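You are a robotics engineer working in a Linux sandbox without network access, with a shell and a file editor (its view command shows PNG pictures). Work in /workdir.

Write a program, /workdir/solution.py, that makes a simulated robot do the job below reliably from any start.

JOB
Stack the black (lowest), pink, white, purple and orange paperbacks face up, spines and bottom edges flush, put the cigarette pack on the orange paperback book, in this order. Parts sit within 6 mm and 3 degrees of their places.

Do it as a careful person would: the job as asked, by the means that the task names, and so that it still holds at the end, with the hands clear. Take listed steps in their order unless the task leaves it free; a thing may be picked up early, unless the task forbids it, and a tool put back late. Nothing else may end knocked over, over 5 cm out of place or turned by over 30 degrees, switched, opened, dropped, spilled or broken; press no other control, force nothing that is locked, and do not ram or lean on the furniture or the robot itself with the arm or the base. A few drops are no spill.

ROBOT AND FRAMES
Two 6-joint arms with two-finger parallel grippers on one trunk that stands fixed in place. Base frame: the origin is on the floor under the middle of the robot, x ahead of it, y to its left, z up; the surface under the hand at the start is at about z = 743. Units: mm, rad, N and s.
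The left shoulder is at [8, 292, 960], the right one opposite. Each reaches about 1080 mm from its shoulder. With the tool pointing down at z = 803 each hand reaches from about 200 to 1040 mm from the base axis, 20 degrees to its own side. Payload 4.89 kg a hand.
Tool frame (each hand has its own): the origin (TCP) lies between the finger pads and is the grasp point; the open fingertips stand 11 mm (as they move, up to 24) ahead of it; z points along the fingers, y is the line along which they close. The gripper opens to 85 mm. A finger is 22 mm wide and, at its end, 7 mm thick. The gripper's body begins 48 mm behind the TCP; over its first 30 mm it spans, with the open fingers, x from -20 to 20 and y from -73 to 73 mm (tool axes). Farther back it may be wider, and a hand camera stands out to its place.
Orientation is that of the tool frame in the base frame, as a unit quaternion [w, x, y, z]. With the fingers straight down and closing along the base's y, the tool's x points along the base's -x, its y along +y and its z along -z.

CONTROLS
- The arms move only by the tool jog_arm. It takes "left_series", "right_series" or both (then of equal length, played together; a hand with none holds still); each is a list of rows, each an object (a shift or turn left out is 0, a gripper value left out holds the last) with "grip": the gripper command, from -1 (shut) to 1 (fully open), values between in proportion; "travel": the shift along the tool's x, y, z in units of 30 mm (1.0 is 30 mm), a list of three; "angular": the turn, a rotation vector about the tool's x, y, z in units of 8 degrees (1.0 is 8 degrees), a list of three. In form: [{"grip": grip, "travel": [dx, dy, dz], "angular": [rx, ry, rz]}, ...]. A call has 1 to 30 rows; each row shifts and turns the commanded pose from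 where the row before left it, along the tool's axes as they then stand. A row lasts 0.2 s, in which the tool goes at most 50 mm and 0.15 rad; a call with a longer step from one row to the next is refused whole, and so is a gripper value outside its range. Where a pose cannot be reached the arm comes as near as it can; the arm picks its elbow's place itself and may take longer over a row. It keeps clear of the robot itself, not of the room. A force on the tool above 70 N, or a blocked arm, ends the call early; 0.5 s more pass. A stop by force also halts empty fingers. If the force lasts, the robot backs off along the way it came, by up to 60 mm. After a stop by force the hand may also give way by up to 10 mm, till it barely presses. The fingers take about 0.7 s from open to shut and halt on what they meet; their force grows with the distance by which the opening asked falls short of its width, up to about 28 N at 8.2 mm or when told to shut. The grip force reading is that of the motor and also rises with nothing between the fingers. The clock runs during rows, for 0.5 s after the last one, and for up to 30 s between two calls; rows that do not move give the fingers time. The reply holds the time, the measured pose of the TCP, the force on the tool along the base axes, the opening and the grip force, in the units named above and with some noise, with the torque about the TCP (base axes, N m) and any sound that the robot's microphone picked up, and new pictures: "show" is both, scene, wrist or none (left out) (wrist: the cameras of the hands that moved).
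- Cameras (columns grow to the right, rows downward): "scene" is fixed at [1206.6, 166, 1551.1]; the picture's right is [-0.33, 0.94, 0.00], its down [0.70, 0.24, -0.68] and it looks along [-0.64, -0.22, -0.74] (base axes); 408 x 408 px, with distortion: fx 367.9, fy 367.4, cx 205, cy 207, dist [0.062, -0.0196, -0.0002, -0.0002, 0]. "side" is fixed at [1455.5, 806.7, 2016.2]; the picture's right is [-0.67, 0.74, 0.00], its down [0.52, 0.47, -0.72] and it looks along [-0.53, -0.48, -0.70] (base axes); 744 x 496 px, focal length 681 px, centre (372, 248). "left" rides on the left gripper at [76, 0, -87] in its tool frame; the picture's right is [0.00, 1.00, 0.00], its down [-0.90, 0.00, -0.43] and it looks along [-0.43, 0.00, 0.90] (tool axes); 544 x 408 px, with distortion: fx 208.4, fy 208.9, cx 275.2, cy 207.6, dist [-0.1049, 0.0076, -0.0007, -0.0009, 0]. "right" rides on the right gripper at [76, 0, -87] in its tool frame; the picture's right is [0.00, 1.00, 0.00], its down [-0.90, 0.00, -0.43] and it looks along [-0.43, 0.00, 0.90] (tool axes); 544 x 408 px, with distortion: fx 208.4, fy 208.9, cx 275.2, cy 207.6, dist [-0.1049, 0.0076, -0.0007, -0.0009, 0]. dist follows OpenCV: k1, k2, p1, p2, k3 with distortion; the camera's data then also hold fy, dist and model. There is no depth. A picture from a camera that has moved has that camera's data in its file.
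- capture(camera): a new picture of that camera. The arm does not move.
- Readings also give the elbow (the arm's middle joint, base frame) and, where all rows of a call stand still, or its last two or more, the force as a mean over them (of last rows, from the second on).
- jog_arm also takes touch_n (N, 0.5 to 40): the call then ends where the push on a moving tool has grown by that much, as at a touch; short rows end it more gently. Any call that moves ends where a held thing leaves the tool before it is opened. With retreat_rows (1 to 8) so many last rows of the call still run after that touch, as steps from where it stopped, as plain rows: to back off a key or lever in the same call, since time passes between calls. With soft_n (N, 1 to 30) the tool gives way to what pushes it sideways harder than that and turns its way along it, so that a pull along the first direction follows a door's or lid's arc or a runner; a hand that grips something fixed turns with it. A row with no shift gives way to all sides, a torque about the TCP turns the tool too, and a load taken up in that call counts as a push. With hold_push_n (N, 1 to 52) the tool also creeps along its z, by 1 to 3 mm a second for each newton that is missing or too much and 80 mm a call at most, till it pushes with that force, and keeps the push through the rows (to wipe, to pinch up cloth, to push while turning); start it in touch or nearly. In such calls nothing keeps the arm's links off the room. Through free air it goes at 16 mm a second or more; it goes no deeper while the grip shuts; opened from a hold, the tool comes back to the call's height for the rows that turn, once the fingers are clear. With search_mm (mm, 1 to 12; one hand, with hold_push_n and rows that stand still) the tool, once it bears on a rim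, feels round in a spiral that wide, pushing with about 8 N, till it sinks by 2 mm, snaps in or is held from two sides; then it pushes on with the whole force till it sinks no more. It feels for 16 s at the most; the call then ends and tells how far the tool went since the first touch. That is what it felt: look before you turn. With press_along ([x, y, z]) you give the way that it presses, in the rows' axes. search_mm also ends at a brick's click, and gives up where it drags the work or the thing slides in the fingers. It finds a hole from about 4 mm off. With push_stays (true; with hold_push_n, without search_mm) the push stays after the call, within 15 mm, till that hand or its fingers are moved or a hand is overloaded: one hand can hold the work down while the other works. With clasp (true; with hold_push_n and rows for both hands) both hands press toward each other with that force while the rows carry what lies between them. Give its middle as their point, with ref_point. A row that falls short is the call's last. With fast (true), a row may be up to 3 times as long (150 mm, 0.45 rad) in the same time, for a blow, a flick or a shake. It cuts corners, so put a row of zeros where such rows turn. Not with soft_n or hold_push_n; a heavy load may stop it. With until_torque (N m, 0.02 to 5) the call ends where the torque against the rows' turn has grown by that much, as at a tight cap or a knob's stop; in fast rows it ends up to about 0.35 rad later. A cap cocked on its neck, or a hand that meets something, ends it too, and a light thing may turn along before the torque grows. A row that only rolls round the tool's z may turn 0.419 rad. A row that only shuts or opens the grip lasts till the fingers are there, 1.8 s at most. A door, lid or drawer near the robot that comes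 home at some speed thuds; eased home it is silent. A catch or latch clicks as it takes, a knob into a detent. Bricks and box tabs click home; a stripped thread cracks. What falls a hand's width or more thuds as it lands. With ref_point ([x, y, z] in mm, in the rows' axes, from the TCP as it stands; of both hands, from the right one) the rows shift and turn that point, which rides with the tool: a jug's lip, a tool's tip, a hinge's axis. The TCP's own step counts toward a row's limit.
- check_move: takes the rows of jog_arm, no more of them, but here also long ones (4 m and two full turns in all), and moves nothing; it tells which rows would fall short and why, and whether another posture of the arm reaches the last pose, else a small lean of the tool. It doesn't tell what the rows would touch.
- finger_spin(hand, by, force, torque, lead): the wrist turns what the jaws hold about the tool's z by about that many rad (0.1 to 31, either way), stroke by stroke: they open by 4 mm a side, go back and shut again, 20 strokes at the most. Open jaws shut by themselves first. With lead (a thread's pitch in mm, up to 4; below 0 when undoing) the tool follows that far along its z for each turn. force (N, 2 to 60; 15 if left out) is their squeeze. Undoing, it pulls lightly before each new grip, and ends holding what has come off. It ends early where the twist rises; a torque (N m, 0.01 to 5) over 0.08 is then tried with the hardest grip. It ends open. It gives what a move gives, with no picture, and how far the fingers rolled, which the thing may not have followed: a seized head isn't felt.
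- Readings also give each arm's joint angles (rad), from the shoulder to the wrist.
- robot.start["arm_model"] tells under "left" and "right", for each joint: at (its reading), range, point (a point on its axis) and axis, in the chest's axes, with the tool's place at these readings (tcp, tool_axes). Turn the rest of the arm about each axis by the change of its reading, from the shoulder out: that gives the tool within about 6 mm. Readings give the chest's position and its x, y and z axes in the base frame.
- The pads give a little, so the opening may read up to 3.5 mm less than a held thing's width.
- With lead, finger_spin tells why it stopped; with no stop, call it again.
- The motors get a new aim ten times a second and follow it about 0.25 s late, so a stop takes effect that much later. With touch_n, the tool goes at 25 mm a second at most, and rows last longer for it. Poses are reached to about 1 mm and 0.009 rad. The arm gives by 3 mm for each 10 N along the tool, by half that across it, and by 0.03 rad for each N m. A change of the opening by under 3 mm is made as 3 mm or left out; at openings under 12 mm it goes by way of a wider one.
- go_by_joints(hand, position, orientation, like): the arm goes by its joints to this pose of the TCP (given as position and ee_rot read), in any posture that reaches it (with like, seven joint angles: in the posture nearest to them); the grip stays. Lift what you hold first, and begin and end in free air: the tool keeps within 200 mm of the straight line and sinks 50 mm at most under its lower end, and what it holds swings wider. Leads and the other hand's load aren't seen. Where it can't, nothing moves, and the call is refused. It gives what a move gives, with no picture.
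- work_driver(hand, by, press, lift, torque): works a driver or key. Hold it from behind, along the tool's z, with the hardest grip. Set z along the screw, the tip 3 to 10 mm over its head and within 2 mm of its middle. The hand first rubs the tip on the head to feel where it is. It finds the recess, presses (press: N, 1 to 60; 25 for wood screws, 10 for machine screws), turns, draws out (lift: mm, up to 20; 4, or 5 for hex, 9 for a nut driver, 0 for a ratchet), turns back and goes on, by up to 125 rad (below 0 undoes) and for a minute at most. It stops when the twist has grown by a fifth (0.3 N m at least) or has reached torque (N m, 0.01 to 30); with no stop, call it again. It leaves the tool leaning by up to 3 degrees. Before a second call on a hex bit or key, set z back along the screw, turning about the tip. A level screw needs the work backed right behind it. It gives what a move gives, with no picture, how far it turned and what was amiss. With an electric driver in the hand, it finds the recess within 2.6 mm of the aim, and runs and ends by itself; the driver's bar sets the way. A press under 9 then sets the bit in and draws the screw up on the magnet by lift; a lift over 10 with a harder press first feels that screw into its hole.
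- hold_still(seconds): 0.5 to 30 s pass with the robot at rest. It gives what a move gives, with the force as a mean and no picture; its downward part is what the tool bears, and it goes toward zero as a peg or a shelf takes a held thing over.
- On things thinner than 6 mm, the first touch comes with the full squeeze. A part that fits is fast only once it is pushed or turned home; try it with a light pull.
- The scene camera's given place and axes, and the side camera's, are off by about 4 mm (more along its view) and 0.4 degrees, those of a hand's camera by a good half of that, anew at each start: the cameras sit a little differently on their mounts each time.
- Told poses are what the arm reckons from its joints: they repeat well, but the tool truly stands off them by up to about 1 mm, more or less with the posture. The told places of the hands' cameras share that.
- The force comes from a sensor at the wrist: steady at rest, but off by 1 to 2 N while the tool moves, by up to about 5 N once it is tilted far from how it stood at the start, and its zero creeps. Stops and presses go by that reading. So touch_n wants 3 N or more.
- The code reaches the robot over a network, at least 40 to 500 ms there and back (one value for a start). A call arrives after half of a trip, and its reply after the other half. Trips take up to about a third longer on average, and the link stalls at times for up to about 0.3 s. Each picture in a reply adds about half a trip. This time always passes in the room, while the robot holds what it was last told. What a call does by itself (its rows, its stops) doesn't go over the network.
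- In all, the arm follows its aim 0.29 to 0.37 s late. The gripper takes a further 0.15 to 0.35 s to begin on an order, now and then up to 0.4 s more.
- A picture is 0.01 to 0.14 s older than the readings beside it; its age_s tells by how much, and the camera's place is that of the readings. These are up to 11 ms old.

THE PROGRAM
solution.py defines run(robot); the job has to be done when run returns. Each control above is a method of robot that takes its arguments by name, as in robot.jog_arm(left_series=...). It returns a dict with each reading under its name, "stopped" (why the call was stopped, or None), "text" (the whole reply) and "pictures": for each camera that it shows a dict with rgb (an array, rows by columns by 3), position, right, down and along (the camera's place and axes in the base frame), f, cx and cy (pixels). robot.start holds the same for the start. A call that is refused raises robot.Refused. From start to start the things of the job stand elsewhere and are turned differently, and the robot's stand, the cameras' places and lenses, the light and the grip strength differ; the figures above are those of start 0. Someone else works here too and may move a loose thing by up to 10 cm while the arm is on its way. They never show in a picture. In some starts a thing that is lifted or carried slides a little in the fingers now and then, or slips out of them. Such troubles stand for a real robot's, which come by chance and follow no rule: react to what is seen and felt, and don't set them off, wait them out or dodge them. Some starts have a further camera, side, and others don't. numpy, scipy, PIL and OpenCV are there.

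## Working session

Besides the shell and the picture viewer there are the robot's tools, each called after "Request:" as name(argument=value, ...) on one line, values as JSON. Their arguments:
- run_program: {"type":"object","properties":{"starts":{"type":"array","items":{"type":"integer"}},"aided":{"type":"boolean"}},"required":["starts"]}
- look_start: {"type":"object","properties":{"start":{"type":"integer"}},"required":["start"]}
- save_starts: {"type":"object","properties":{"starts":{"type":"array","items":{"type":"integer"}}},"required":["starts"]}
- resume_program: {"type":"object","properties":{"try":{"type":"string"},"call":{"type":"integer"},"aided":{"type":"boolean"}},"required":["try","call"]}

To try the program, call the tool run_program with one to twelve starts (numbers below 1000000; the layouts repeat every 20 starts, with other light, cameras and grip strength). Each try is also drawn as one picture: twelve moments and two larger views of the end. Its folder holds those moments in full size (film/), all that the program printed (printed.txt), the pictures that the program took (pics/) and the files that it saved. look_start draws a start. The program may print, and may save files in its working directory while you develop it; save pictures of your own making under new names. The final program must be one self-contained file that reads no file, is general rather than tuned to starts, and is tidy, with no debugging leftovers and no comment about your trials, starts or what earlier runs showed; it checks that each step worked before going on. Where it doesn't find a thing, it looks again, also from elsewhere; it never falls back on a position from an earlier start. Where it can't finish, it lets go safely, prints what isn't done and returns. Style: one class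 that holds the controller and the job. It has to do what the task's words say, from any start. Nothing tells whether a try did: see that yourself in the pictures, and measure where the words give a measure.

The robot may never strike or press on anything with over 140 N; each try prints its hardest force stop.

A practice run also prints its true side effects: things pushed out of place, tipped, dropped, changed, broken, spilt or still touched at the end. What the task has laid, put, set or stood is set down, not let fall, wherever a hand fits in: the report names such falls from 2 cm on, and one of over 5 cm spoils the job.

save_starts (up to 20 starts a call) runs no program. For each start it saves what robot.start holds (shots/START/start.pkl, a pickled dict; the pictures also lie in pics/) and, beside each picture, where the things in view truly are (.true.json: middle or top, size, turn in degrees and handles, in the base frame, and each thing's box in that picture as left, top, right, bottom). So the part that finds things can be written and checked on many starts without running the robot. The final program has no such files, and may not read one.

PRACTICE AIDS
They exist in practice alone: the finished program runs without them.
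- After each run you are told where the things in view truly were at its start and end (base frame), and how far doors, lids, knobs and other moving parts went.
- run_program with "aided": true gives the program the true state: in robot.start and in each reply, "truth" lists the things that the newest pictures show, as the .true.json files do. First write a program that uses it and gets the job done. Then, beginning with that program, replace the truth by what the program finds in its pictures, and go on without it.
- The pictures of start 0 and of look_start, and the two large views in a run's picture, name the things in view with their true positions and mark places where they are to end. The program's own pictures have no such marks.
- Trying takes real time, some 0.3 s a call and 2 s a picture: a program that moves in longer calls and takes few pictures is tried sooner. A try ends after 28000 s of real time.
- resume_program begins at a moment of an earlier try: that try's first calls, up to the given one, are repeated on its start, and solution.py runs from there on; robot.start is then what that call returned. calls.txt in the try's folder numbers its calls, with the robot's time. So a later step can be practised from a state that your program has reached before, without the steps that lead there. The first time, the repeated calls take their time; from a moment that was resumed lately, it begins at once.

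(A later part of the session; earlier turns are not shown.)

```bash
cd /workdir; cat dev/p_head.py dev/p_plan.py
```

```text
"""Stacks five paperbacks flush in a given order and lays a cigarette pack on top.

The books are wider than a gripper opens, so both hands clasp a book between their open fingers. A thing that
lies on another, or out of reach, is first pushed along the table by one of its edges, or dragged by its top where
no finger fits behind it. All things are found by their print, and every step is planned anew from what the
cameras show.
"""
import base64
import zlib
from itertools import combinations
from types import SimpleNamespace

import cv2
import numpy as np
from scipy.optimize import least_squares
from scipy.sparse import coo_matrix
from scipy.sparse.csgraph import dijkstra
from scipy.spatial import ConvexHull
from scipy.spatial.transform import Rotation

# Lengths are in mm, angles in rad and forces in N. Levels and tip heights count from the table top.
BOOKS = ("black", "pink", "white", "purple", "orange")
PACK = "pack"
ORDER = BOOKS + (PACK,)
SIZES = {"black": (140, 232, 20.9), "pink": (140, 219, 9.0), "white": (142, 218, 12.0),
         "purple": (120, 186, 20.0), "orange": (111, 178, 15.9), PACK: (46, 86, 21.0)}
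TABLE_Z = 743.0
RIM = (312, 345)  # inner and outer radius of the round table's wooden rim
BASES = {"left": np.array([60.0, 420.0]), "right": np.array([60.0, -420.0])}
REACH = (330, 910)  # of an upright tool, from its arm's base
LEAN_GAIN = 220  # reach that a leaning tool gains, times the sine of its lean
FINGER = 22  # width of a finger
FINGER_BACK = 12  # thickness of a finger a little above its tip
FINGER_GAP = 6  # between the fingers and a book's edge as they go down
PACK_GRASP = -4  # along the pack from its middle, which keeps the fingers off the lid
PACK_OPENING = 64
PACK_PINCH = (53.1, 49.9, 46.7, 43.5)  # small steps to a light squeeze, since the pack's walls are thin
PACK_LEAD = 4.5  # of the pack's middle toward its lid, so that its body lies centred on the book
QUARTER = np.pi / 2
CAMERAS = ("left", "right", "scene")
WORK_DEPTH = 645  # the hands stay this near the round table's middle, clear of what else stands on the long table
HOVER = 130  # height of the fingertips on free moves
TIP_CLEARANCE = 1.2  # between clasping fingertips and what the book lies on
CLASP_LEAN = np.radians(2.5)  # outward, so that the fingertips' inner edges bear on a book's lower half
SQUEEZE = 28
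CLASP_STIFFNESS = 3.3  # N for each mm that a hand is told to go into a book's edge
PUSH_FACE = 7  # the least height of an edge that pushing fingers need
PUSH_SHAPES = [  # slant against the edge's normal, and turn for each mm
    (0, 0), (0.13, 0), (-0.13, 0), (0, 0.0025), (0, -0.0025), (-0.13, 0.004), (0.13, -0.004)]
BRUSH = 14  # how far a pushed thing may shove a loose one
PUSH_LENGTHS = np.arange(0, 320, 15)
DRAG_PRESS = 26
PACK_DRAG_PRESS = 8
HANDY = np.array([620, 0])  # where both hands work with ease
DOUBTFUL = 5  # the extra cost of leaving a thing where no way to take it is seen yet
MAX_STEPS = 45
SURVEY = [  # x, y, z and heading in degrees, of the left and the right hand
    ((560, 250, 1050, 180), (560, -270, 1050, 180)),
    ((700, 130, 1000, 90), (700, -190, 1000, 270)),
    ((600, 200, 1000, 30), (600, -220, 1000, 330)),
    ((520, 330, 1000, 250), (520, -380, 1000, 110)),
    ((820, 230, 960, 150), (820, -260, 960, 210)),
]


def wrap(angle):
    return (angle + np.pi) % (2 * np.pi) - np.pi


def unit(angle):
    return np.stack([np.cos(angle), np.sin(angle)], axis=-1)


def turn_z(angle):
    c, s = np.cos(angle), np.sin(angle)
    return np.array([[c, -s, 0], [s, c, 0], [0, 0, 1]])




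# ---------------------------------------------------------------- planning
# A spot is [x, y, yaw]; arrays of many have these last. A box is a spot and two half sizes; arrays have these first.
# A layout maps names to things (spot, level, top, leaning, fixed). A cost of 1 is about one handling.


def shifted(spots, along, across=0.0):
    """Spots moved along their own x and y."""
    x, y, yaw = np.moveaxis(spots, -1, 0)
    c, s = np.cos(yaw, dtype=np.float32), np.sin(yaw, dtype=np.float32)
    return np.stack([x + along * c - across * s, y + along * s + across * c, yaw], -1)


def boxes(spots, half_x, half_y):
    return np.array(np.broadcast_arrays(*np.moveaxis(spots, -1, 0), half_x, half_y), np.float32)


def outline(name, spots, margin=0.0):
    return boxes(spots, SIZES[name][0] / 2 + margin, SIZES[name][1] / 2 + margin)


def corners(name, spots):
    width, length, _ = SIZES[name]
    return np.stack([shifted(spots, i * width / 2, j * length / 2)[..., :2] for i in (-1, 1) for j in (-1, 1)])


def gap(first, second):
    """How far boxes lie apart; negative where they overlap."""
    (x1, y1, yaw1, a1, b1), (x2, y2, yaw2, a2, b2) = first, second
    c1, s1, c2, s2, dx, dy = np.cos(yaw1), np.sin(yaw1), np.cos(yaw2), np.sin(yaw2), x2 - x1, y2 - y1
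    c, s = abs(c1 * c2 + s1 * s2), abs(c1 * s2 - s1 * c2)
    return np.maximum(
        np.maximum(abs(dx * c1 + dy * s1) - a1 - a2 * c - b2 * s, abs(dy * c1 - dx * s1) - b1 - a2 * s - b2 * c),
        np.maximum(abs(dx * c2 + dy * s2) - a2 - a1 * c - b1 * s, abs(dy * c2 - dx * s2) - b2 - a1 * s - b1 * c))


def room(box, others, height=0.0):
    """The gap between boxes and the nearest of the things that rise above a height."""
    least = np.full(box.shape[1:], 1e3, np.float32)
    for thing in others.values():
        if thing.top > height:
            least = np.minimum(least, gap(box, thing.box))
    return least


def without(layout, *names):
    return {name: thing for name, thing in layout.items() if name not in names}


def depth_inside(area, points):
    """How far points lie inside a convex area that is given by its half planes."""
    return -np.max(points @ area[:, :2].T + area[:, 2], axis=-1)


def work_area(table, layout):
    """The round table and, as far as books lie on it, the long table that adjoins it, as half planes."""
    points = [table + RIM[1] * unit(np.radians(np.arange(0, 360, 10)))]
    for name, thing in layout.items():
        if np.linalg.norm(thing.spot[:2] - table) > RIM[1]:
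            points += [corners(name, thing.spot), [[table[0] + RIM[1], 0.75 * thing.spot[1] + 0.25 * table[1]]]]
    return ConvexHull(np.vstack(points)).equations


def strain(margin, ample):
    """The cost of a small margin; infinite where none is left."""
    lack = np.clip(1 - margin / ample, 0, 1) ** 2
    return np.where(margin < 0, np.inf, 0.4 * lack + 0.6 * (lack * lack) ** 2)


def flush(name, spots, below=BOOKS[0]):
    """Where a thing belongs in a stack, given the spot of a book in that stack."""
    book = BOOKS[-1] if name == PACK else name
    goal = shifted(spots, (SIZES[book][0] - SIZES[below][0]) / 2, (SIZES[book][1] - SIZES[below][1]) / 2)
    return shifted(goal, 0, PACK_LEAD) if name == PACK else goal


def stack_level(name):
    return sum(SIZES[book][2] for book in BOOKS[:ORDER.index(name)])


def reach_costs(distance):
    return strain(np.minimum(distance - REACH[0], REACH[1] - distance), 60)


def from_base(hand, points):
    return np.linalg.norm(points[..., :2] - BASES[hand], axis=-1)


def easy_heading(hand, points):
    """The heading at points that leaves the wrist the most room to turn either way."""
    outward = points[..., :2] - BASES[hand]
    return np.pi + np.arctan2(outward[..., 1], outward[..., 0]) + 0.17 * np.sign(BASES[hand][1])


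def crossing_costs(hand, points):
    """The cost of a lone hand's going over to the side where the other one is parked."""
    return strain(points[..., 1] * np.sign(BASES[hand][1]) + 170, 120)


def facing(name, spots, side, out=0.0):
    """Spots that look outward from the middle of one of a thing's four edges."""
    return shifted(spots + [0, 0, side * QUARTER], SIZES[name][side % 2] / 2 + out)


def finger_room(places, opening, others, height):
    """The room for the fingers of a hand at places, among the things that rise above a height."""
    fingers = [shifted(places, 0, across * (opening / 2 + 6.5)) for across in (-1, 1)]
    return np.minimum(*(room(boxes(finger, (FINGER + FINGER_GAP) / 2, 8), others, height) for finger in fingers))


def body_room(places, opening, others, level):
    """The room for a gripper's body and linkage, with its fingertips at a level."""
    return room(boxes(places, 26, 51 + 0.29 * opening), others, level + 30)


def camera_room(places, others, height):
    return room(boxes(shifted(places, 80), 35, 30), others, height)


def clasp_costs(name, spots, level, others):
    """The cost of clasping a book at spots, for each of the four sides that the left hand may take."""
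    costs = []
    for side in range(4):
        limit = 80 if side % 2 else 74 - 0.09 * abs(spots[..., 1])  # degrees askew at which the arms near each other
        cost = strain(limit - np.degrees(abs(wrap(spots[..., 2] + (side - 1) * QUARTER))), 50)
        for hand, edge in zip(BASES, (side, side + 2)):
            places = facing(name, spots, edge, (FINGER + FINGER_GAP) / 2)
            free = np.minimum(body_room(places, 85, others, level), camera_room(places, others, level + 75))
            free = np.minimum(free, finger_room(places, 85, others, level + 0.2))
            cost = cost + reach_costs(from_base(hand, shifted(places, 10))) + strain(free - 4, 15)
        costs.append(cost)
    return np.stack(costs, -1)


def pinch_costs(spots, level, others):
    """The cost of pinching the pack at spots, for each hand."""
    places = shifted(spots, 0, PACK_GRASP) + [0, 0, QUARTER]
    free = np.minimum(finger_room(places, PACK_OPENING, others, level + 0.2),
                      body_room(places, PACK_OPENING, others, level))
    return np.stack([reach_costs(from_base(hand, places)) + crossing_costs(hand, places) + strain(free - 4, 15)
                     for hand in BASES], -1)


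def grip_costs(name, spots, level, others):
    return pinch_costs(spots, level, others) if name == PACK else clasp_costs(name, spots, level, others)


def free_spots(name, others, area):
    """A grid of spots where a thing fits on the table."""
    grid = np.meshgrid(np.arange(380, 860, 20), np.arange(-400, 501, 20), np.radians(np.arange(0, 360, 15)))
    spots = np.stack(grid, -1).reshape(-1, 3)
    spots = spots[depth_inside(area, spots[:, :2]) > 90]
    return spots[room(outline(name, spots), others) > 10]


def push_opening(name):
    return 24 if name == PACK else 85


def push_postures(name):
    """The hands, and the quarter turns of their tool from looking away from a pushed edge.

    The back of a single finger will do for the pack, which lets the gripper turn its thin side to the stack.
    """
    return [(hand, quarter) for quarter in range(0, 4, 1 if name == PACK else 2) for hand in BASES]


def push_places(name, spots, side, quarter):
    """The spots of a hand behind an edge."""
    depth = push_opening(name) / 2 + FINGER_BACK if quarter % 2 else FINGER / 2
    return facing(name, spots, side, depth + FINGER_GAP / 2) + [0, 0, quarter * QUARTER]


def push_lean(hand, places):
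    """How far a hand has to lean toward its heading to reach places, and the reach that it still needs then."""
    toward = BASES[hand] - places[..., :2]
    ahead, aside = np.moveaxis(shifted(places * [0, 0, -1], toward[..., 0], toward[..., 1]), -1, 0)[:2]
    short = ahead - np.sqrt(np.maximum((REACH[1] - 40) ** 2 - aside ** 2, 0))
    lean = np.arcsin(np.clip(short / LEAN_GAIN, 0, 0.5)) * (ahead > 400)
    return lean, np.hypot(aside, ahead - LEAN_GAIN * np.sin(lean))


def push_costs(name, spots, side, others):
    """The cost of pushing a thing at spots from a side, for each posture; the fingers may stand over thinner things."""
    costs, opening = [], push_opening(name)
    for quarter in sorted({quarter for _, quarter in push_postures(name)}):
        places = push_places(name, spots, side, quarter)
        free = np.minimum(finger_room(places, opening, others, SIZES[name][2] - PUSH_FACE),
                          body_room(places, opening, others, 0))
        upright, leaning = (strain(np.minimum(free, camera_room(places, others, top)) - 4, 15) for top in (75, 24))
        for hand in BASES:
            lean, distance = push_lean(hand, places)
            twist = np.degrees(abs(wrap(places[..., 2] - easy_heading(hand, places))))
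            costs.append(reach_costs(distance) + crossing_costs(hand, places) + strain(150 - twist, 80)
                         + 0.5 * (quarter % 2) + np.where(lean > 0.1, leaning if quarter else np.inf, upright))
    return np.stack(costs, -1)


def push_ways(name, spots, side):
    """The spots that a thing passes when it is pushed from a side, by starting spot, shape and length of the push."""
    aside, curvature = np.transpose(PUSH_SHAPES)[..., None]
    aside = aside * (name != PACK)  # which is too slick to follow a slant
    turn = curvature * PUSH_LENGTHS
    chord = PUSH_LENGTHS * np.sinc(turn / (2 * np.pi))
    starts = spots[:, None, None]
    heading = starts[..., 2] + (side + 2) * QUARTER + aside + turn / 2
    return starts + np.concatenate([chord[..., None] * unit(heading), turn[..., None] + 0 * starts[..., 2:]], -1)


def sliding_costs(name, spots, layout, area, first):
    """The cost of a thing's sliding through spots, where it may brush loose things aside a little.

    In a first push it may stay as close to anything as it is now, and ride over what it lies on.
    """
    now, costs = layout[name], 0
    spare = depth_inside(area, spots[..., :2]) - min(60, depth_inside(area, now.spot[:2]) - 4)
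    for thing in without(layout, name).values():
        apart, present = gap(outline(name, spots), thing.box), gap(now.box, thing.box) if first else np.inf
        if thing.fixed:
            spare = np.minimum(spare, apart - min(18, present - 2))
        elif now.level > thing.level and present < -2:
            costs = costs + np.maximum(present - apart - 20, 0) / 60
        else:
            spare = np.minimum(spare, apart + BRUSH)
            costs = costs + np.maximum(min(12, present) - apart, 0) / 12
    return costs + strain(spare, 15)


def cheapest_apart(spots, costs, cell):
    """Picks the cheapest of the spots in each cell of a grid."""
    order = np.argsort(costs)
    cells = np.floor(spots[order] / [cell, cell, cell / 110]).astype(int) @ [1000000, 1000, 1]
    return order[np.unique(cells, return_index=True)[1]]


def push_field(name, layout, area, must_land=True):
    """Where up to three pushes take a thing: the spots, their costs, and a function for the pushes to one of them.

    Where it need not land on the table, there is a single push.
    """
    others = without(layout, name)
    starts, totals = layout[name].spot[None], np.zeros(1)
    origins = np.array([-1])
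    found = np.zeros((0, 9))  # x, y, yaw, cost, row of the start, posture, side, shape, length
    for number in range(3 if must_land else 1):
        known = len(found)
        for side in range(4):
            usable = np.isfinite(push_costs(name, starts, side, others)).any(axis=-1)
            ways = push_ways(name, starts[usable], side)
            tight = sliding_costs(name, ways, layout, area, first=number == 0)
            costs = np.maximum.accumulate(push_costs(name, ways, side, others) + tight[..., None], axis=2)
            postures = costs.argmin(axis=-1)
            effort = 1 + PUSH_LENGTHS / 500 + abs(ways[..., 2] - ways[..., :1, 2]) / 5
            costs = costs.min(axis=-1) + totals[usable, None, None] + effort
            landed = (room(outline(name, ways), others) > (14 if layout[name].level else 8)) | (not must_land)
            start, shape, length = at = np.nonzero(np.isfinite(costs) & landed & (PUSH_LENGTHS > 0))
            rows = [ways[at], costs[at], origins[usable][start], postures[at], np.full(len(start), side), shape, length]
            found = np.vstack([found, np.column_stack(rows)])
        origins = cheapest_apart(found[:, :3], found[:, 3], 40)
        origins = origins[origins >= known]
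        origins = origins[np.argsort(found[origins, 3] + np.linalg.norm(found[origins, :2] - HANDY, axis=1) / 150)[:80]]
        starts, totals = found[origins, :3], found[origins, 3]
    ends = cheapest_apart(found[:, :3], found[:, 3], 14)

    def pushes_to(end):
        pushes, row = [], ends[end]
        while row >= 0:
            row, posture, side, shape, length = found[row, 4:].astype(int)
            start = found[row, :3] if row >= 0 else layout[name].spot
            way = push_ways(name, start[None], side)[0, shape, :length + 1]
            pushes.insert(0, ("push", (*push_postures(name)[posture], side), way))
        return pushes

    return found[ends, :3], found[ends, 3], pushes_to


def route(name, layout, area, costs_from):
    """The cheapest way, by pushes or carries or both, to a spot from which costs_from(spots, level) is low.

    Gives the cost, the first step (None to stay) and the boxes that the way needs free.
    """
    thing, others = layout[name], without(layout, name)
    plans = [(np.inf, None, [])]
    places = free_spots(name, others, area)
    costs = grip_costs(name, places, 0, others)
    usable = np.isfinite(costs).any(axis=1)
    places, costs = places[usable], costs[usable]
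    put_costs, put_spots = np.full(costs.shape[1], np.inf), np.zeros((costs.shape[1], 3))
    if len(places):
        carry = costs + 1.2 + np.linalg.norm(places[:, :2] - thing.spot[:2], axis=1)[:, None] / 1500
        carry += 0.05 * abs(wrap(places[:, 2:] - thing.spot[2]))
        onward = costs_from(places, 0)
        onward = np.minimum(onward, (costs + (carry + onward[:, None]).min(axis=0)).min(axis=1))
        costs = carry + onward[:, None]
        put_costs, put_spots = costs.min(axis=0), places[costs.argmin(axis=0)]
    if not thing.leaning:
        plans.append((costs_from(thing.spot[None], thing.level)[0], None, [outline(name, thing.spot, 35)]))
        costs = grip_costs(name, thing.spot, thing.level, others) + put_costs
        grip = np.argmin(costs)
        plans.append((costs[grip], ("carry", grip, put_spots[grip]),
                      [outline(name, spot, 35) for spot in (thing.spot, put_spots[grip])]))
    if thing.leaning or thing.level < 25:
        ends, totals, pushes_to = push_field(name, layout, area)
        if len(ends):
            costs = np.column_stack([grip_costs(name, ends, 0, others) + put_costs, costs_from(ends, 0)])
            costs += totals[:, None]
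            end, grip = np.unravel_index(np.argmin(costs), costs.shape)
            pushes = pushes_to(end)
            needed = [outline(name, spot, 35) for spot in (ends[end], *put_spots[grip:grip + 1])]
            for _, (*_, side), way in pushes:
                needed += [*outline(name, way[::2], 6).T, boxes(facing(name, way[0], side, 14), 20, 60)]
            plans.append((costs[end, grip], pushes[0], needed))
    return min(plans, key=lambda plan: plan[0])


def site_judge(layout, area):
    """A function that tells what the rest of the job would cost with the lowest book at given spots."""
    lowest, slides = BOOKS[0], {}
    rest = without(layout, lowest)
    for name in BOOKS[1:]:
        if name in rest and np.isinf(clasp_costs(name, rest[name].spot, 0, without(rest, name))).all():
            for crowd, clearing in ((rest, 0), (without(rest, *(set(ORDER) - {name})), 2.5)):
                ends, costs, _ = push_field(name, crowd, area)
                costs = costs[:, None] + clasp_costs(name, ends, 0, without(crowd, name)) + clearing
                if np.isfinite(costs).any():
                    break
            picks = [np.argsort(side)[:min(np.isfinite(side).sum(), 240):8] for side in costs.T]
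            slides[name] = [(ends[pick], side[pick]) for pick, side in zip(picks, costs.T)]
        rest = without(rest, name)
    apart = abs(np.arange(4) - np.arange(4)[:, None])
    regrips = 1.3 * np.minimum(apart, 4 - apart)

    def judge(spots, lying):
        others = without(layout, lowest)
        costs = strain(depth_inside(area, corners(lowest, spots)).min(axis=0), 15) + (lying and np.inf)
        costs += strain(room(outline(lowest, spots), others) - 8, 25)
        for name in ORDER[1:]:
            alive = np.isfinite(costs)
            sites, level, thing = spots[alive], stack_level(name), others.pop(name, None)
            around = {**others, lowest: SimpleNamespace(box=outline(lowest, sites, 6), top=level)}
            if name == PACK:
                costs[alive] += pinch_costs(flush(name, sites), level, {}).min(-1)
                if thing:
                    hemmed_in = gap(around[lowest].box, thing.box) < 110
                    costs[alive] += np.minimum(pinch_costs(thing.spot, 0, around).min(-1), 1.5 + DOUBTFUL * hemmed_in)
                else:
                    costs[alive] += 0.7
                continue
            take = clasp_costs(name, thing.spot, 0, around) if thing else np.full((len(sites), 4), 1.5)
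            for side, (ends, slide_costs) in enumerate(slides.get(name, ())):
                stack, midway = outline(lowest, sites[:, None]), (ends + thing.spot) / 2
                free = np.minimum(gap(stack, outline(name, ends)) - 45, gap(stack, outline(name, midway)) - 20)
                take[:, side] = np.minimum(take[:, side], np.min(slide_costs + strain(free, 1), axis=1, initial=np.inf))
            put = clasp_costs(name, flush(name, sites), level, others)
            take = np.minimum(take, 1.5 + DOUBTFUL)
            costs[alive] += (take[:, :, None] + regrips + put[:, None, :]).min(axis=(1, 2), initial=np.inf)
        return costs

    return judge


def goal_route(name, layout, area, goal):
    """The route of a thing to its place in the stack; the lowest book's is to a good site for the stack."""
    others, level = without(layout, name), stack_level(name)
    if name == BOOKS[0]:
        return route(name, layout, area, site_judge(layout, area))
    put = grip_costs(name, goal, level, others)

    def grips(spots, lying):
        return grip_costs(name, spots, lying, others) + put

    cost, step, needed = route(name, layout, area, lambda spots, lying: grips(spots, lying).min(-1))
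    if step is None:
        step = ("stack", np.argmin(grips(layout[name].spot, layout[name].level)), goal)
    return cost, step, needed + [outline(name, goal, 35)]


def things_on(name, layout):
    thing = layout[name]
    return [other for other, upper in without(layout, name).items()
            if upper.level > thing.level + 1 and gap(thing.box, upper.box) < -2]


def park_route(name, layout, area, needed):
    """The route that takes a thing to the table, clear of the needed boxes."""
    def costs_from(spots, lying):
        free = np.min([gap(outline(name, spots), box) for box in needed], axis=0)
        near = room(outline(name, spots), without(layout, name))
        ample = 120 if name == PACK else 30
        remote = np.min([from_base(hand, corners(name, spots)).max(axis=0) for hand in BASES], axis=0)
        return (strain(free - 8, ample) + strain(near - 8, ample) + 2 * strain(REACH[1] + 90 - remote, 160)
                + np.minimum(grip_costs(name, spots, 0, {}).min(-1), 1.5) + (lying and np.inf))

    return route(name, layout, area, costs_from)


def drag_clear(name, layout, area):
    """A short drag by its top that takes a thing away from fixed ones or toward the hands; None if there is none."""
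    thing, others, opening = layout[name], without(layout, name), push_opening(name)
    shifts = 0.4 * SIZES[name][0] * unit(np.radians(np.arange(0, 360, 15)))  # after which a finger is still on it
    ways = thing.spot + np.linspace(0, 1, 4)[:, None, None] * np.pad(shifts, ((0, 0), (0, 1)))
    fixed = {key: other for key, other in others.items() if other.fixed}
    ease = 2 * np.minimum(room(outline(name, ways), fixed), 60) - np.linalg.norm(ways[..., :2] - HANDY, axis=-1)
    gains = ease[-1] - ease[0] - 10 * sliding_costs(name, ways, layout, area, first=True).max(axis=0)
    way, options = ways[:, np.argmax(gains)], []
    for hand in BASES:
        for twist in np.radians(np.arange(-135, 136, 15)):
            heading = easy_heading(hand, way[0]) + twist
            places = way * [1, 1, 0] + [0, 0, heading]
            lean, distance = push_lean(hand, places)
            free = np.minimum(body_room(places, opening, others, thing.top),
                              camera_room(places, others, 24 if lean.max() > 0.1 else 75))
            cost = np.max(reach_costs(distance) + crossing_costs(hand, places) + strain(free - 4, 30))
            options.append((cost + abs(twist) / 10, (hand, heading, lean.max())))
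    cost, posture = min(options)
    return ("drag", posture, way[-1]) if gains.max() > 10 and np.isfinite(cost) else None


def bring_nearer(layout, area):
    """For when no whole way is seen: the first loose thing that can be pushed toward the hands, and that push.

    A thing that is too hemmed in to be pushed or taken is dragged.
    """
    for name in ORDER:
        thing = layout[name]
        if thing.fixed or things_on(name, layout):
            continue
        ends, costs, pushes_to = push_field(name, layout, area, must_land=not thing.level)
        gains = np.linalg.norm(thing.spot[:2] - HANDY) - np.linalg.norm(ends[:, :2] - HANDY, axis=1)
        if np.any(gains > 50 * costs):
            return name, pushes_to(np.argmax(gains - 50 * costs))[0]
        if thing.level < 15 and np.isinf(grip_costs(name, thing.spot, thing.level, without(layout, name))).all():
            step = drag_clear(name, layout, area)
            if step is not None:
                return name, step
    return None


def clearing_step(name, plan, layout, area, depth, thorough=False):
    """The cost of a thing's route plan(layout), the thing to handle first and the step to take with it.

    Up to depth things in a row are parked to free the way, and if thorough also where that only makes it cheaper.
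    """
    def parking(other, needed):
        return clearing_step(other, lambda rest: park_route(other, rest, area, needed), layout, area, max(depth - 1, 0))

    for upper in sorted(things_on(name, layout), key=lambda other: -layout[other].level):
        cost, mover, step = parking(upper, [outline(name, layout[name].spot, 30)])
        if step is not None:
            return cost + 1.5, mover, step
    cost, step, _ = plan(layout)
    best = (cost, name, step)
    loose = [other for other, thing in without(layout, name).items() if depth and not thing.fixed]
    for blockers in [*combinations(loose[::-1], 1), *combinations(loose, 2)]:
        if np.isfinite(best[0]) and (len(blockers) > 1 or not thorough or step is None):
            break
        cost, _, needed = plan(without(layout, *blockers))
        for blocker in blockers if cost + 1 < best[0] else ():
            extra, mover, first = parking(blocker, needed)
            total = cost + extra + 1.5 * (len(blockers) - 1)
            if first is not None and total < best[0]:
                best = (total, mover, first)
    return best


def next_step(name, layout, area, goal):
    """The thing to handle next and the step to take with it, so that the named thing gets to its place."""
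    for depth in (1, 2):
        cost, mover, step = clearing_step(name, lambda rest: goal_route(name, rest, area, goal), layout, area, depth,
                                          thorough=name == BOOKS[0])
        if np.isfinite(cost):
            return mover, step
    return bring_nearer(layout, area)
```

```bash
cd /workdir; cat dev/p_ctrl.py
```

```text
# ---------------------------------------------------------------- hand geometry
# A stance is [x, y, z of the TCP, heading of the tool's x, lean of the wrist toward that heading].


def tool_axes(heading, lean):
    return turn_z(heading) @ np.diag([1, -1, -1]) @ Rotation.from_rotvec([0, -lean, 0]).as_matrix()


def tips_ahead(opening):
    """How far the fingertips stand ahead of the TCP."""
    return 24 - 13 * ((opening - 10) / 75) ** 2


def tip_stance(point, height, heading, lean=0.0, opening=85, edge=0.0):
    """The stance with the lowest fingertip edge at a height and the tips' point at tool x = edge over a point."""
    tip = [*point[:2], TABLE_Z + height + (FINGER / 2 - edge) * np.sin(lean)]
    return np.array([*(tip - tool_axes(heading, lean) @ [edge, 0, tips_ahead(opening)]), heading, lean])


def clasp_stances(centre, half, height):
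    """Both hands facing each other, their fingers' inner edges half a span from a centre [x, y, heading]."""
    return {hand: tip_stance(centre[:2] + half * unit(centre[2] + outward), height, centre[2] + outward,
                             CLASP_LEAN, edge=-FINGER / 2) for hand, outward in (("left", 0), ("right", np.pi))}


def clasp_centre(spot, side):
    return np.array([spot[0], spot[1], QUARTER + wrap(spot[2] + (side - 1) * QUARTER)])


def blend(starts, ends, shares):
    """Stances on the way from starts to ends; two hands go round each other rather than across."""
    paths = {hand: starts[hand] + np.outer(shares, ends[hand] - starts[hand]) for hand in ends}
    if len(ends) == 2:
        spans = [stances["left"][:2] - stances["right"][:2] for stances in (starts, ends)]
        length = np.interp(shares, [0, 1], [np.linalg.norm(span) for span in spans])
        angle = np.interp(shares, [0, 1], [np.arctan2(-span[0], span[1]) for span in spans]) + QUARTER
        middle, arm = (paths["left"][:, :2] + paths["right"][:, :2]) / 2, unit(angle) * length[:, None] / 2
        paths["left"][:, :2], paths["right"][:, :2] = middle + arm, middle - arm
    return paths


def turned_short(change):
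    return np.array([change[0], change[1], wrap(change[2])])


def carrying_way(start, end, half_x, half_y, others):
    """The stops (centre, tip height) of a straight way for a load of half sizes, low over what lies beneath."""
    legs = int(max(np.linalg.norm(end[:2] - start[:2]) / 130, abs(end[2] - start[2]) / np.radians(20))) + 1
    heights = []
    for leg in range(legs):
        swept = boxes(start + np.outer((leg + np.linspace(0, 1, 6)) / legs, end - start), half_x, half_y)
        tops = [thing.top for thing in others.values() if np.isfinite(thing.top) and gap(swept, thing.box).min() < 25]
        heights.append(max(tops + [21]) + 11)
    return [(start + (end - start) * leg / legs, max(heights[max(leg - 1, 0):leg + 1])) for leg in range(legs + 1)]


def spot_of(pose):
    return pose[[0, 1, 5]]


def offset(name, spot, other):
    """How far the worst corner of a thing lies from where it would at another spot."""
    return np.linalg.norm(corners(name, spot) - corners(name, other), axis=1).max()


# ---------------------------------------------------------------- the job


class BookStacker:
    """Drives both arms, keeps track of the things on the table and builds the stack."""

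    def __init__(self, robot):
        self.robot = robot
        self.reading = robot.start
        self.models = {name: make_model(name) for name in SIZES}
        self.mounts = {camera: np.zeros(6) for camera in CAMERAS}
        self.layout, self.area, self.stack = {}, None, []
        self.aims = {hand: self.measured(hand) for hand in BASES}
        self.stances = {hand: np.array([0, 0, 0, np.pi, 0]) for hand in BASES}
        self.openings = {hand: None for hand in BASES}
        self.placings = {name: 0 for name in SIZES}
        self.drift = np.zeros(3)  # from where the hands put a book to where the cameras then see it
        self.doubted, self.grip = None, None
        self.sync()

    # ------------------------------------------------------------ moving

    def measured(self, hand):
        w, x, y, z = self.reading[hand + "_ee_rot"]
        return np.array(self.reading[hand + "_position"], float), Rotation.from_quat([x, y, z, w]).as_matrix()

    def measured_stance(self, hand):
        position, axes = self.measured(hand)
        heading = self.stances[hand][3] + wrap(np.arctan2(axes[1, 0], axes[0, 0]) - self.stances[hand][3])
        return np.array([*position, heading, np.arcsin(-axes[2, 0])])

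    def force(self, hand):
        return np.array(self.reading[hand + "_force"], float)

    def sync(self):
        """Takes the measured poses as the start of the next rows; small turns of the tool are mostly tracking error."""
        for hand in BASES:
            position, axes = self.measured(hand)
            stray = Rotation.from_matrix(axes @ self.aims[hand][1].T)
            share = 1.0 if stray.magnitude() > 0.011 else 0.15
            self.aims[hand] = position, Rotation.from_rotvec(share * stray.as_rotvec()).as_matrix() @ self.aims[hand][1]
            self.stances[hand] = self.measured_stance(hand)

    def move(self, targets, pace=35, turn=0.12, rest=0, **options):
        """One move of the hands to stances, at pace mm and turn rad a row; tells whether it ran to its end."""
        changes = [targets[hand] - self.stances[hand] for hand in targets]
        count = int(max(max(np.linalg.norm(change[:3]) / pace, abs(change[3:]).sum() / turn) for change in changes)) + 1
        while True:
            paths = blend(self.stances, targets, np.linspace(0, 1, count + 1))
            if max(np.linalg.norm(np.diff(path[:, :3], axis=0), axis=1).max() for path in paths.values()) <= pace:
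                break
            count += 1
        return self.follow({hand: path[1:] for hand, path in paths.items()}, rest, **options)

    def follow(self, paths, rest=0, **options):
        """Takes the hands through stances, one a row; tells whether they ran to the end."""
        series = {}
        for hand, path in paths.items():
            rows = []
            for stance in path:
                (position, axes), self.aims[hand] = self.aims[hand], (stance[:3], tool_axes(*stance[3:]))
                shift = axes.T @ (stance[:3] - position)
                turn = Rotation.from_matrix(axes.T @ self.aims[hand][1]).as_rotvec(degrees=True)
                rows.append({"travel": (shift / 30).tolist(), "angular": (turn / 8).tolist()})
            series[hand + "_series"] = rows + [{}] * rest
            self.stances[hand] = path[-1].copy()
        for first in range(0, len(rows) + rest, 30):
            part = {key: rows[first:first + 30] for key, rows in series.items()}
            self.reading = self.robot.jog_arm(**part, **options)
            if self.reading["stopped"]:
                self.sync()
                return False
        return True

    def travel(self, targets, tolerance=3.0, pace=35):
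        """Moves through free air until the hands are at their stances; tells whether they got there."""
        for _ in range(3):
            self.sync()
            self.move(targets, pace=pace, rest=1)
            errors = np.array([self.measured_stance(hand) - targets[hand] for hand in targets])
            if np.linalg.norm(errors[:, :3], axis=1).max() < tolerance and abs(errors[:, 3:]).max() < 0.015:
                return True
        return False

    def rise(self):
        """Brings low hands straight up to where they clear everything."""
        self.sync()
        height = TABLE_Z + HOVER + tips_ahead(85)
        low = {hand: np.array([*stance[:2], height, *stance[3:]])
               for hand, stance in self.stances.items() if stance[2] < height - 5}
        if low:
            self.travel(low, tolerance=8, pace=20)

    def set_opening(self, hand, *openings):
        """Takes a gripper through openings, with a halt at each."""
        if self.openings[hand] != openings[-1]:
            rows = [row for opening in openings for row in ({"grip": opening / 42.5 - 1}, {})]
            self.reading = self.robot.jog_arm(**{hand + "_series": rows + [{}] * 2})
            self.openings[hand] = openings[-1]

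    def parked(self, hand):
        side = np.sign(BASES[hand][1])
        return np.array([470, 350 * side, TABLE_Z + 230, np.pi - 0.6 * side, 0])

    def with_other_parked(self, hand, stance):
        return {other: stance if other == hand else self.parked(other) for other in BASES}

    # ------------------------------------------------------------ looking

    def take_pictures(self, names=CAMERAS):
        views = [make_view(name, self.robot.capture(camera=name)["pictures"][name]) for name in names]
        return [(view, self.mounts[view.name]) for view in views]

    def record(self, name, pose, sightings=()):
        """Enters a seen pose into the layout, as lying flat on the table or on another thing, or as leaning."""
        thickness, spot = SIZES[name][2], spot_of(pose)
        level, tilt = pose[2] - TABLE_Z - thickness, np.hypot(*pose[3:5])
        beneath = [thing for other, thing in without(self.layout, name).items()
                   if other in SIZES and level > thing.level + 2 and gap(outline(name, spot), thing.box) < 4]
        support = max([thing.top for thing in beneath if gap(boxes(spot, 0, 0), thing.box) < -3], default=0)
        if all(thing.top <= support and not thing.leaning for thing in beneath):
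            flat = abs(level - support) < 8
        else:
            flat = abs(level - support) < 3.5 and tilt < np.radians(6 if name == PACK else 1.5)
        if flat:
            pose, level, tilt = np.array([*pose[:2], TABLE_Z + support + thickness, 0, 0, pose[5]]), support, 0
            pose = fit(pose, sightings, 0.01) if sightings else pose
        self.layout[name] = SimpleNamespace(
            pose=pose, spot=spot_of(pose), box=outline(name, spot_of(pose)), level=level,
            top=level + thickness + tilt * SIZES[name][1] / 2, leaning=not flat, fixed=False)

    def expect(self, name, spot, level):
        """Enters where a thing that was just moved should be, until it is seen."""
        self.record(name, np.array([spot[0], spot[1], TABLE_Z + level + SIZES[name][2], 0, 0, spot[2]]))

    def locate(self, name, cameras):
        """A thing's pose and sightings, near where it was or else anywhere in the pictures; None if it is not seen."""
        model, thing = self.models[name], self.layout[name]
        pose, sightings = track(model, cameras, thing.pose)
        if coverage(model, sightings) > 0.4:
            return pose, sightings
        if things_on(name, self.layout):
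            return None
        pose = discover(model, cameras, sorted({round(thing.pose[2]), round(TABLE_Z + SIZES[name][2])}))
        pose, sightings = (None, []) if pose is None else track(model, cameras, pose)
        return (pose, sightings) if sightings else None

    def look(self, target=None, held=None):
        """Updates the target and all things that have moved from new pictures; tells whether the target was seen."""
        cameras = self.take_pictures()
        covered = [name for name in self.stack if things_on(name, without(self.layout, held, PACK))]
        found = {name: self.locate(name, cameras) for name in SIZES if name != held and name not in covered}
        for name in sorted(filter(found.get, found), key=lambda name: found[name][0][2] - SIZES[name][2]):
            (pose, sightings), thing = found[name], self.layout[name]
            moved = offset(name, spot_of(fit(thing.pose, sightings, 0.01)), thing.spot)
            if name == target or moved > (8 if name in self.stack else 4):
                self.stack = [other for other in self.stack if other != name]
                self.record(name, pose, sightings)
        return found.get(target) is not None

    def go_to_survey_stop(self, stop):
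        self.rise()
        self.travel({hand: np.array([*place, np.radians(heading), 0]) for hand, (*place, heading) in zip(BASES, stop)})

    def find(self, name):
        """Looks for a thing from where the hands are, then from one survey stop after another.

        Tells whether the first look was enough.
        """
        if self.look(name):
            return True
        for stop in SURVEY:
            self.go_to_survey_stop(stop)
            if self.look(name):
                return False
        raise RuntimeError(f"the {self.title(name)} is not to be seen")

    def survey(self):
        """Finds the table and all things, and calibrates the cameras on them."""
        cameras, poses, table = [], {}, None
        for count, stop in enumerate(SURVEY, 1):
            self.go_to_survey_stop(stop)
            fresh = self.take_pictures()
            cameras += fresh
            table = find_table(cameras)
            for name, model in self.models.items():
                if name not in poses:
                    pose = discover(model, fresh, [TABLE_Z + SIZES[name][2]])
                    if pose is not None:
                        poses[name] = pose
            if count >= 3 and table is not None and len(poses) == len(SIZES):
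                break
        else:
            missing = [self.title(name) for name in SIZES if name not in poses] or ["table"]
            raise RuntimeError("not found: " + ", ".join(missing))
        things = []
        for name, pose in poses.items():
            alone = all(gap(outline(name, spot_of(pose)), outline(other, spot_of(poses[other]))) > -15
                        for other in SIZES if other != name)
            pose = np.array([*pose[:2], TABLE_Z + SIZES[name][2], 0, 0, pose[5]]) if alone else pose
            things.append((pose, alone, sightings_apart(self.models[name], cameras, pose)))
        self.mounts, fitted = calibrate(things)
        poses = dict(zip(poses, fitted))
        cameras = [(view, self.mounts[view.name]) for view, _ in cameras]
        found = {name: track(model, cameras, poses[name]) for name, model in self.models.items()}
        for name in sorted(found, key=lambda name: found[name][0][2] - SIZES[name][2]):
            self.record(name, *found[name])
        self.area = work_area(table, self.layout)
        self.add_obstacle(boxes(np.array([table[0], table[1] + WORK_DEPTH + 500, 0]), 1000, 500), np.inf)

    def add_obstacle(self, box, top):
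        obstacle = SimpleNamespace(box=box, level=0, top=top, leaning=False, fixed=True)
        self.layout[f"obstacle {len(self.layout)}"] = obstacle

    def hover(self, name, stances_over):
        """Brings the hands over a thing and looks at it; tells whether it is still as planned for.

        stances_over(spot, height) gives the hands' stances with the fingertips at a height.
        """
        planned, stack = self.layout[name], list(self.stack)
        stances = stances_over(planned.spot, HOVER + planned.level / 4)
        self.rise()
        self.travel(stances, tolerance=10)
        stayed = self.find(name)
        seen = self.layout[name]
< truncated lines 293-392 >
...d tip height, and notes how the arms gave way, for the next move.

        Gives the largest error that was left. Once the book is no longer held, it does nothing.
        """
        grip.depth += (squeeze - grip.squeeze) / CLASP_STIFFNESS
        grip.centre, grip.height, grip.squeeze = centre, height, squeeze
        targets = clasp_stances(centre + [0, 0, grip.turn], grip.half - grip.depth, height)
        for hand in BASES:
            targets[hand][:3] += turn_z(centre[2]) @ grip.trims[hand]
        grip.held = grip.held and self.move(targets, pace=pace, turn=0.055, rest=2)
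        ideal, errors, loads = clasp_stances(centre, grip.half, height), {}, {}
        for hand in BASES:
            position, axes = self.measured(hand)
            bend = (axes - tool_axes(*ideal[hand][3:])) @ [-FINGER / 2, 0, tips_ahead(85)]
            errors[hand] = turn_z(-centre[2]) @ (position - ideal[hand][:3] + bend)
            loads[hand] = turn_z(-centre[2]) @ (self.force(hand) - grip.unloaded[hand])
        pressing, narrowed = (loads["left"][0] - loads["right"][0]) / 2, errors["right"][0] - errors["left"][0]
        grip.held = grip.held and narrowed < 7 and pressing > 0.3 * squeeze
        if not grip.held:
            return 0.0
        twist = np.mean([self.measured_stance(hand)[3] - ideal[hand][3] for hand in BASES])
        errors["left"][0] = errors["right"][0] = (errors["left"][0] + errors["right"][0]) / 2
        grip.borne = max(load[2] for load in loads.values())
        for hand in BASES:
            grip.trims[hand] = np.clip(grip.trims[hand] - 0.8 * errors[hand], -10, 10)
        grip.turn -= 0.7 * twist
        grip.depth = min(grip.depth + 0.7 * (squeeze - pressing) / CLASP_STIFFNESS, 15)
        return max(abs(error).max() for error in errors.values())

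    def convey(self, grip, end):
        """Carries the clasped book to a centre, low over what lies on the way."""
        (start, height), *stops = carrying_way(grip.centre, end, grip.half + FINGER, grip.across,
                                               without(self.layout, grip.name))
        if grip.height < height - 2:
            self.hold(grip, start, height, pace=8)
        for centre, height in stops if (start != end).any() else ():
            self.hold(grip, centre, height)

    def clasp(self, name, side):
        """Lowers the fingers beside a book and squeezes it; gives the state of the clasp, or None."""
        half, across = SIZES[name][side % 2] / 2, SIZES[name][1 - side % 2] / 2
        for hand in BASES:
            self.set_opening(hand, 85)

        def stances(spot, height):
            return clasp_stances(clasp_centre(spot, side), half + FINGER_GAP, height)

        if not self.close_in(name, stances):
            return None
        thing = self.layout[name]
        height = thing.level + TIP_CLEARANCE
        if not self.descend(stances(thing.spot, height)):
            return None
        grip = self.grip = SimpleNamespace(
            name=name, side=side, half=half, across=across, held=True, squeeze=0, depth=0.0, turn=0.0,
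            trims={hand: np.zeros(3) for hand in BASES}, unloaded={hand: self.force(hand) for hand in BASES})
        for squeeze in (SQUEEZE / 2, SQUEEZE):
            self.hold(grip, clasp_centre(thing.spot, side), height, squeeze, pace=2)
        return grip

    def let_go(self):
        """Takes both hands outward, off whatever is between them."""
        self.sync()
        apart = {hand: stance + [*(16 * unit(stance[3])), 1, 0, 0] for hand, stance in self.stances.items()}
        self.travel(apart, pace=4)
        self.grip = None

    def set_down(self, grip, centre, level, insist):
        """Lowers the clasped book onto a level and eases the fingers off it; tells whether it did.

        Unless told to insist, it keeps hold of a book that comes down on something too early.
        """
        height = level + TIP_CLEARANCE
        for above, pace in ((3, 5), (-0.3, 1.5)):
            for _ in range(4):
                error = self.hold(grip, centre, height + above, pace=pace)
                if not grip.held or (above > 0 and grip.borne > 6 and not insist):
                    return False
                if error < 0.7:
                    break
        for squeeze in (SQUEEZE / 2, 0):
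            common = (grip.trims["left"] + grip.trims["right"]) / 2
            for hand in BASES:
                grip.trims[hand] = common + (grip.trims[hand] - common) * squeeze / grip.squeeze
            self.hold(grip, centre, height, squeeze, pace=1.5)
        self.travel(clasp_stances(centre, grip.half + FINGER_GAP, height + 1), pace=2.5)
        self.grip = None
        return True

    def stack_is_unmoved(self, cameras):
        top = self.stack[-1]
        pose, sightings = track(self.models[top], cameras, self.layout[top].pose)
        return coverage(self.models[top], sightings) > 0.12 and offset(top, spot_of(pose), self.layout[top].spot) < 7

    def centre_for(self, grip, goal, cameras):
        """The clasp's centre that brings its book to a goal, allowing for it if the book has slid in the fingers."""
        model, centre = self.models[grip.name], clasp_centre(goal, grip.side)
        face = TABLE_Z + grip.height - TIP_CLEARANCE + SIZES[grip.name][2]
        due = np.array([*grip.centre[:2], face, 0, 0, grip.centre[2] - grip.side * QUARTER])
        pose, sightings = track(model, cameras, due)
        slid = clasp_centre(spot_of(pose), grip.side) - grip.centre
        if coverage(model, sightings) < 0.3 or np.linalg.norm(slid[:2]) < 6:
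            return centre
        return centre - turn_z(centre[2] - grip.centre[2]) @ (slid * [1, 1, 0])

    def pause_before(self, grip, goal, level):
        """A centre beside the stack from which the cameras still see its top."""
        pauses = np.array([shifted(clasp_centre(goal, grip.side), along) for along in (-120, 120, -90, 90)])
        costs = clasp_costs(grip.name, pauses - [0, 0, grip.side * QUARTER], level, {})[:, grip.side] + [0, 0, 0.3, 0.3]
        costs += np.linalg.norm(pauses[:, :2] - grip.centre[:2], axis=1) / 1500
        return pauses[np.argmin(costs)] if np.isfinite(costs.min()) else grip.centre

    def free_place(self, grip, wanted):
        """The wanted spot if the clasped book can still be put on the table there, else a near one where it can."""
        others = without(self.layout, grip.name)
        places = np.vstack([wanted, free_spots(grip.name, others, self.area)])
        shifts = np.linalg.norm(corners(grip.name, places) - corners(grip.name, wanted)[:, None], axis=2).max(axis=0)
        costs = clasp_costs(grip.name, places, 0, others)[:, grip.side] + shifts / 20
        return places[np.argmin(costs + strain(room(outline(grip.name, places), others), 8))]

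    def carry(self, name, side, goal, onto_stack):
        """Carries a book to a spot on the table or on the stack, checking on the way that its place is as planned."""
        origin, stack = self.layout[name].spot, list(self.stack)
        grip = self.clasp(name, side)
        if grip is None:
            return
        lookout, placed = grip.centre, False
        for last_try in (False, False, True):
            self.convey(grip, lookout)
            if not grip.held:
                break
            self.look(held=name)
            if onto_stack and self.stack != stack:
                onto_stack, goal = False, origin
            goal, level = (goal, stack_level(name)) if onto_stack else (self.free_place(grip, goal), 0)
            end = clasp_centre(goal, side)
            if onto_stack:
                self.convey(grip, self.pause_before(grip, goal, level))
                cameras = self.take_pictures()
                if not (last_try or self.stack_is_unmoved(cameras)):
                    continue
                end = self.centre_for(grip, goal, cameras)
            self.convey(grip, end)
            placed = self.set_down(grip, end, level, insist=last_try)
            if placed:
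                break
        if placed:
            self.expect(name, goal, level)
            self.placings[name] += onto_stack
        else:
            self.let_go()
        self.rise()
        self.find(name)
        miss = (self.layout[name].spot - goal) * [1, 1, 0]
        if placed and onto_stack and np.linalg.norm(miss) < 5:
            self.drift = (self.drift + miss) / 2

    # ------------------------------------------------------------ the pack

    @staticmethod
    def pinch_headings(hand, start, goal, onto_stack):
        """The hand's headings at taking and at putting the pack that stay farthest from its wrist's limits.

        A pack that the wrist cannot turn all the way goes onto the stack crosswise, for a second grip to finish
        the turn, and onto the table end for end.
        """
        middles = [easy_heading(hand, spot) for spot in (start, goal)]
        options = []
        for first in start[2] + QUARTER + np.pi * np.arange(-4, 5):
            for quarters in range(-4, 5, 1 if onto_stack else 2):
                second = first + wrap(goal[2] - start[2]) + quarters * QUARTER
                strained = max(abs(first - middles[0]), abs(second - middles[1]))
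                options.append((strained > np.radians(168), min(quarters % 4, -quarters % 4), strained, first, second))
        return min(options)[3:]

    def carry_pack(self, hand, goal, onto_stack):
        """Pinches the pack across its width and sets it on the table or on the stack."""
        planned, width, level = self.layout[PACK].spot, SIZES[PACK][0], stack_level(PACK) * onto_stack
        first, second = self.pinch_headings(hand, planned, goal, onto_stack)
        goal = shifted(np.array([*shifted(goal, 0, -PACK_LEAD)[:2], planned[2] + second - first]), 0, PACK_LEAD)

        def centre(spot):
            return np.array([*shifted(spot, 0, PACK_GRASP)[:2], first + wrap(spot[2] - planned[2])])

        def stance(middle, height):
            return tip_stance(middle, height, middle[2], opening=width)

        self.set_opening(hand, PACK_OPENING)
        if not self.close_in(PACK, lambda spot, height: self.with_other_parked(hand, stance(centre(spot), height))):
            return
        pack, end = self.layout[PACK], np.array([*centre(goal)[:2], second])
        if not self.descend({hand: stance(centre(pack.spot), pack.level + 3)}):
            return
        self.set_opening(hand, *PACK_PINCH)
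        for middle, height in carrying_way(centre(pack.spot), end, 50, 50, without(self.layout, PACK)):
            if self.pinches_pack(hand):
                self.move({hand: stance(middle, height + 8)}, pace=20)
        if self.pinches_pack(hand):
            self.travel({hand: stance(end, level + 12)}, tolerance=1.0, pace=5)
            self.sync()
            self.move({hand: stance(end, level + 2)}, pace=1.5, touch_n=3)
            self.expect(PACK, goal, level)
            self.placings[PACK] += onto_stack
        self.set_opening(hand, PACK_OPENING)
        self.rise()
        self.travel({hand: stance(self.stances[hand][[0, 1, 3]], HOVER + level / 4)}, tolerance=10)
        self.find(PACK)

    def pinches_pack(self, hand):
        return self.reading[hand + "_gripper_width"] > PACK_PINCH[-1] + 1.2

    # ------------------------------------------------------------ the whole job

    @staticmethod
    def title(name):
        return "cigarette pack" if name == PACK else name + " book"

    def in_place(self, name, goal):
        """Whether a thing lies in the stack as it should; the demand eases a little with each new attempt."""
        thing = self.layout[name]
        miss = turned_short(thing.spot - goal)
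        error = max(np.linalg.norm(miss[:2]) / 2.5, np.degrees(abs(miss[2])) / 1.3)
        eased = min(1 + 0.25 * max(self.placings[name] - 1, 0), 1.7)
        return not thing.leaning and abs(thing.level - stack_level(name)) < 1 and error < eased

    def take_into_stack(self, name):
        self.stack.append(name)
        self.layout[name].fixed = True

    def found_stack(self, name):
        """Measures the lowest book as the others will be measured, and starts the stack if it lies as planned."""
        planned = self.layout[name]
        side = np.argmin(clasp_costs(name, planned.spot, 0, {}))
        self.rise()
        self.travel(clasp_stances(clasp_centre(planned.spot, side), SIZES[name][side % 2] / 2, HOVER), tolerance=10)
        if self.find(name) and not self.layout[name].leaning and offset(name, self.layout[name].spot, planned.spot) < 9:
            self.take_into_stack(name)

    def build(self):
        for _ in range(MAX_STEPS):
            name = ORDER[len(self.stack)]
            guide = BOOKS[-1] if name == PACK else BOOKS[0]
            goal = flush(name, self.layout[guide].spot, guide)
            if self.stack and self.in_place(name, goal):
                self.take_into_stack(name)
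                if name == PACK:
                    return
                continue
            mover, step = next_step(name, self.layout, self.area, goal - self.drift) or (None, None)
            if mover is None:
                raise RuntimeError(f"there is no way to get the {self.title(name)} to its place")
            if step is None:
                self.found_stack(name)
            elif step[0] == "push":
                self.push(mover, *step[1], step[2])
            elif step[0] == "drag":
                self.drag(mover, *step[1], step[2])
            elif mover == PACK:
                self.carry_pack(list(BASES)[step[1]], step[2], onto_stack=step[0] == "stack")
            else:
                self.carry(mover, step[1], step[2], onto_stack=step[0] == "stack")
        raise RuntimeError("too many attempts")

    def unload(self):
        """Lowers what the hands still hold onto what lies beneath it, and lets go."""
        grip = self.grip
        if grip is not None:
            box, others = boxes(grip.centre, grip.half, grip.across), without(self.layout, grip.name).values()
            level = max([thing.top for thing in others if thing.top < grip.height and gap(box, thing.box) < 0] + [0])
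            if not self.set_down(grip, grip.centre, level, insist=True):
                self.let_go()
        for hand in BASES:
            if self.openings[hand] == PACK_PINCH[-1]:
                self.sync()
                stance = self.stances[hand]
                self.move({hand: tip_stance(stance, 2, stance[3], opening=PACK_PINCH[-1])}, pace=3, touch_n=4)
                self.set_opening(hand, PACK_OPENING)

    def run(self):
        try:
            self.survey()
            self.build()
        except Exception as trouble:
            undone = [self.title(name) for name in ORDER if name not in self.stack]
            print(f"Stopped: {trouble}. Not in the stack: {', '.join(undone)}.")
            self.unload()
        self.rise()
        self.travel({hand: self.parked(hand) for hand in BASES}, tolerance=10)


def run(robot):
    BookStacker(robot).run()
```

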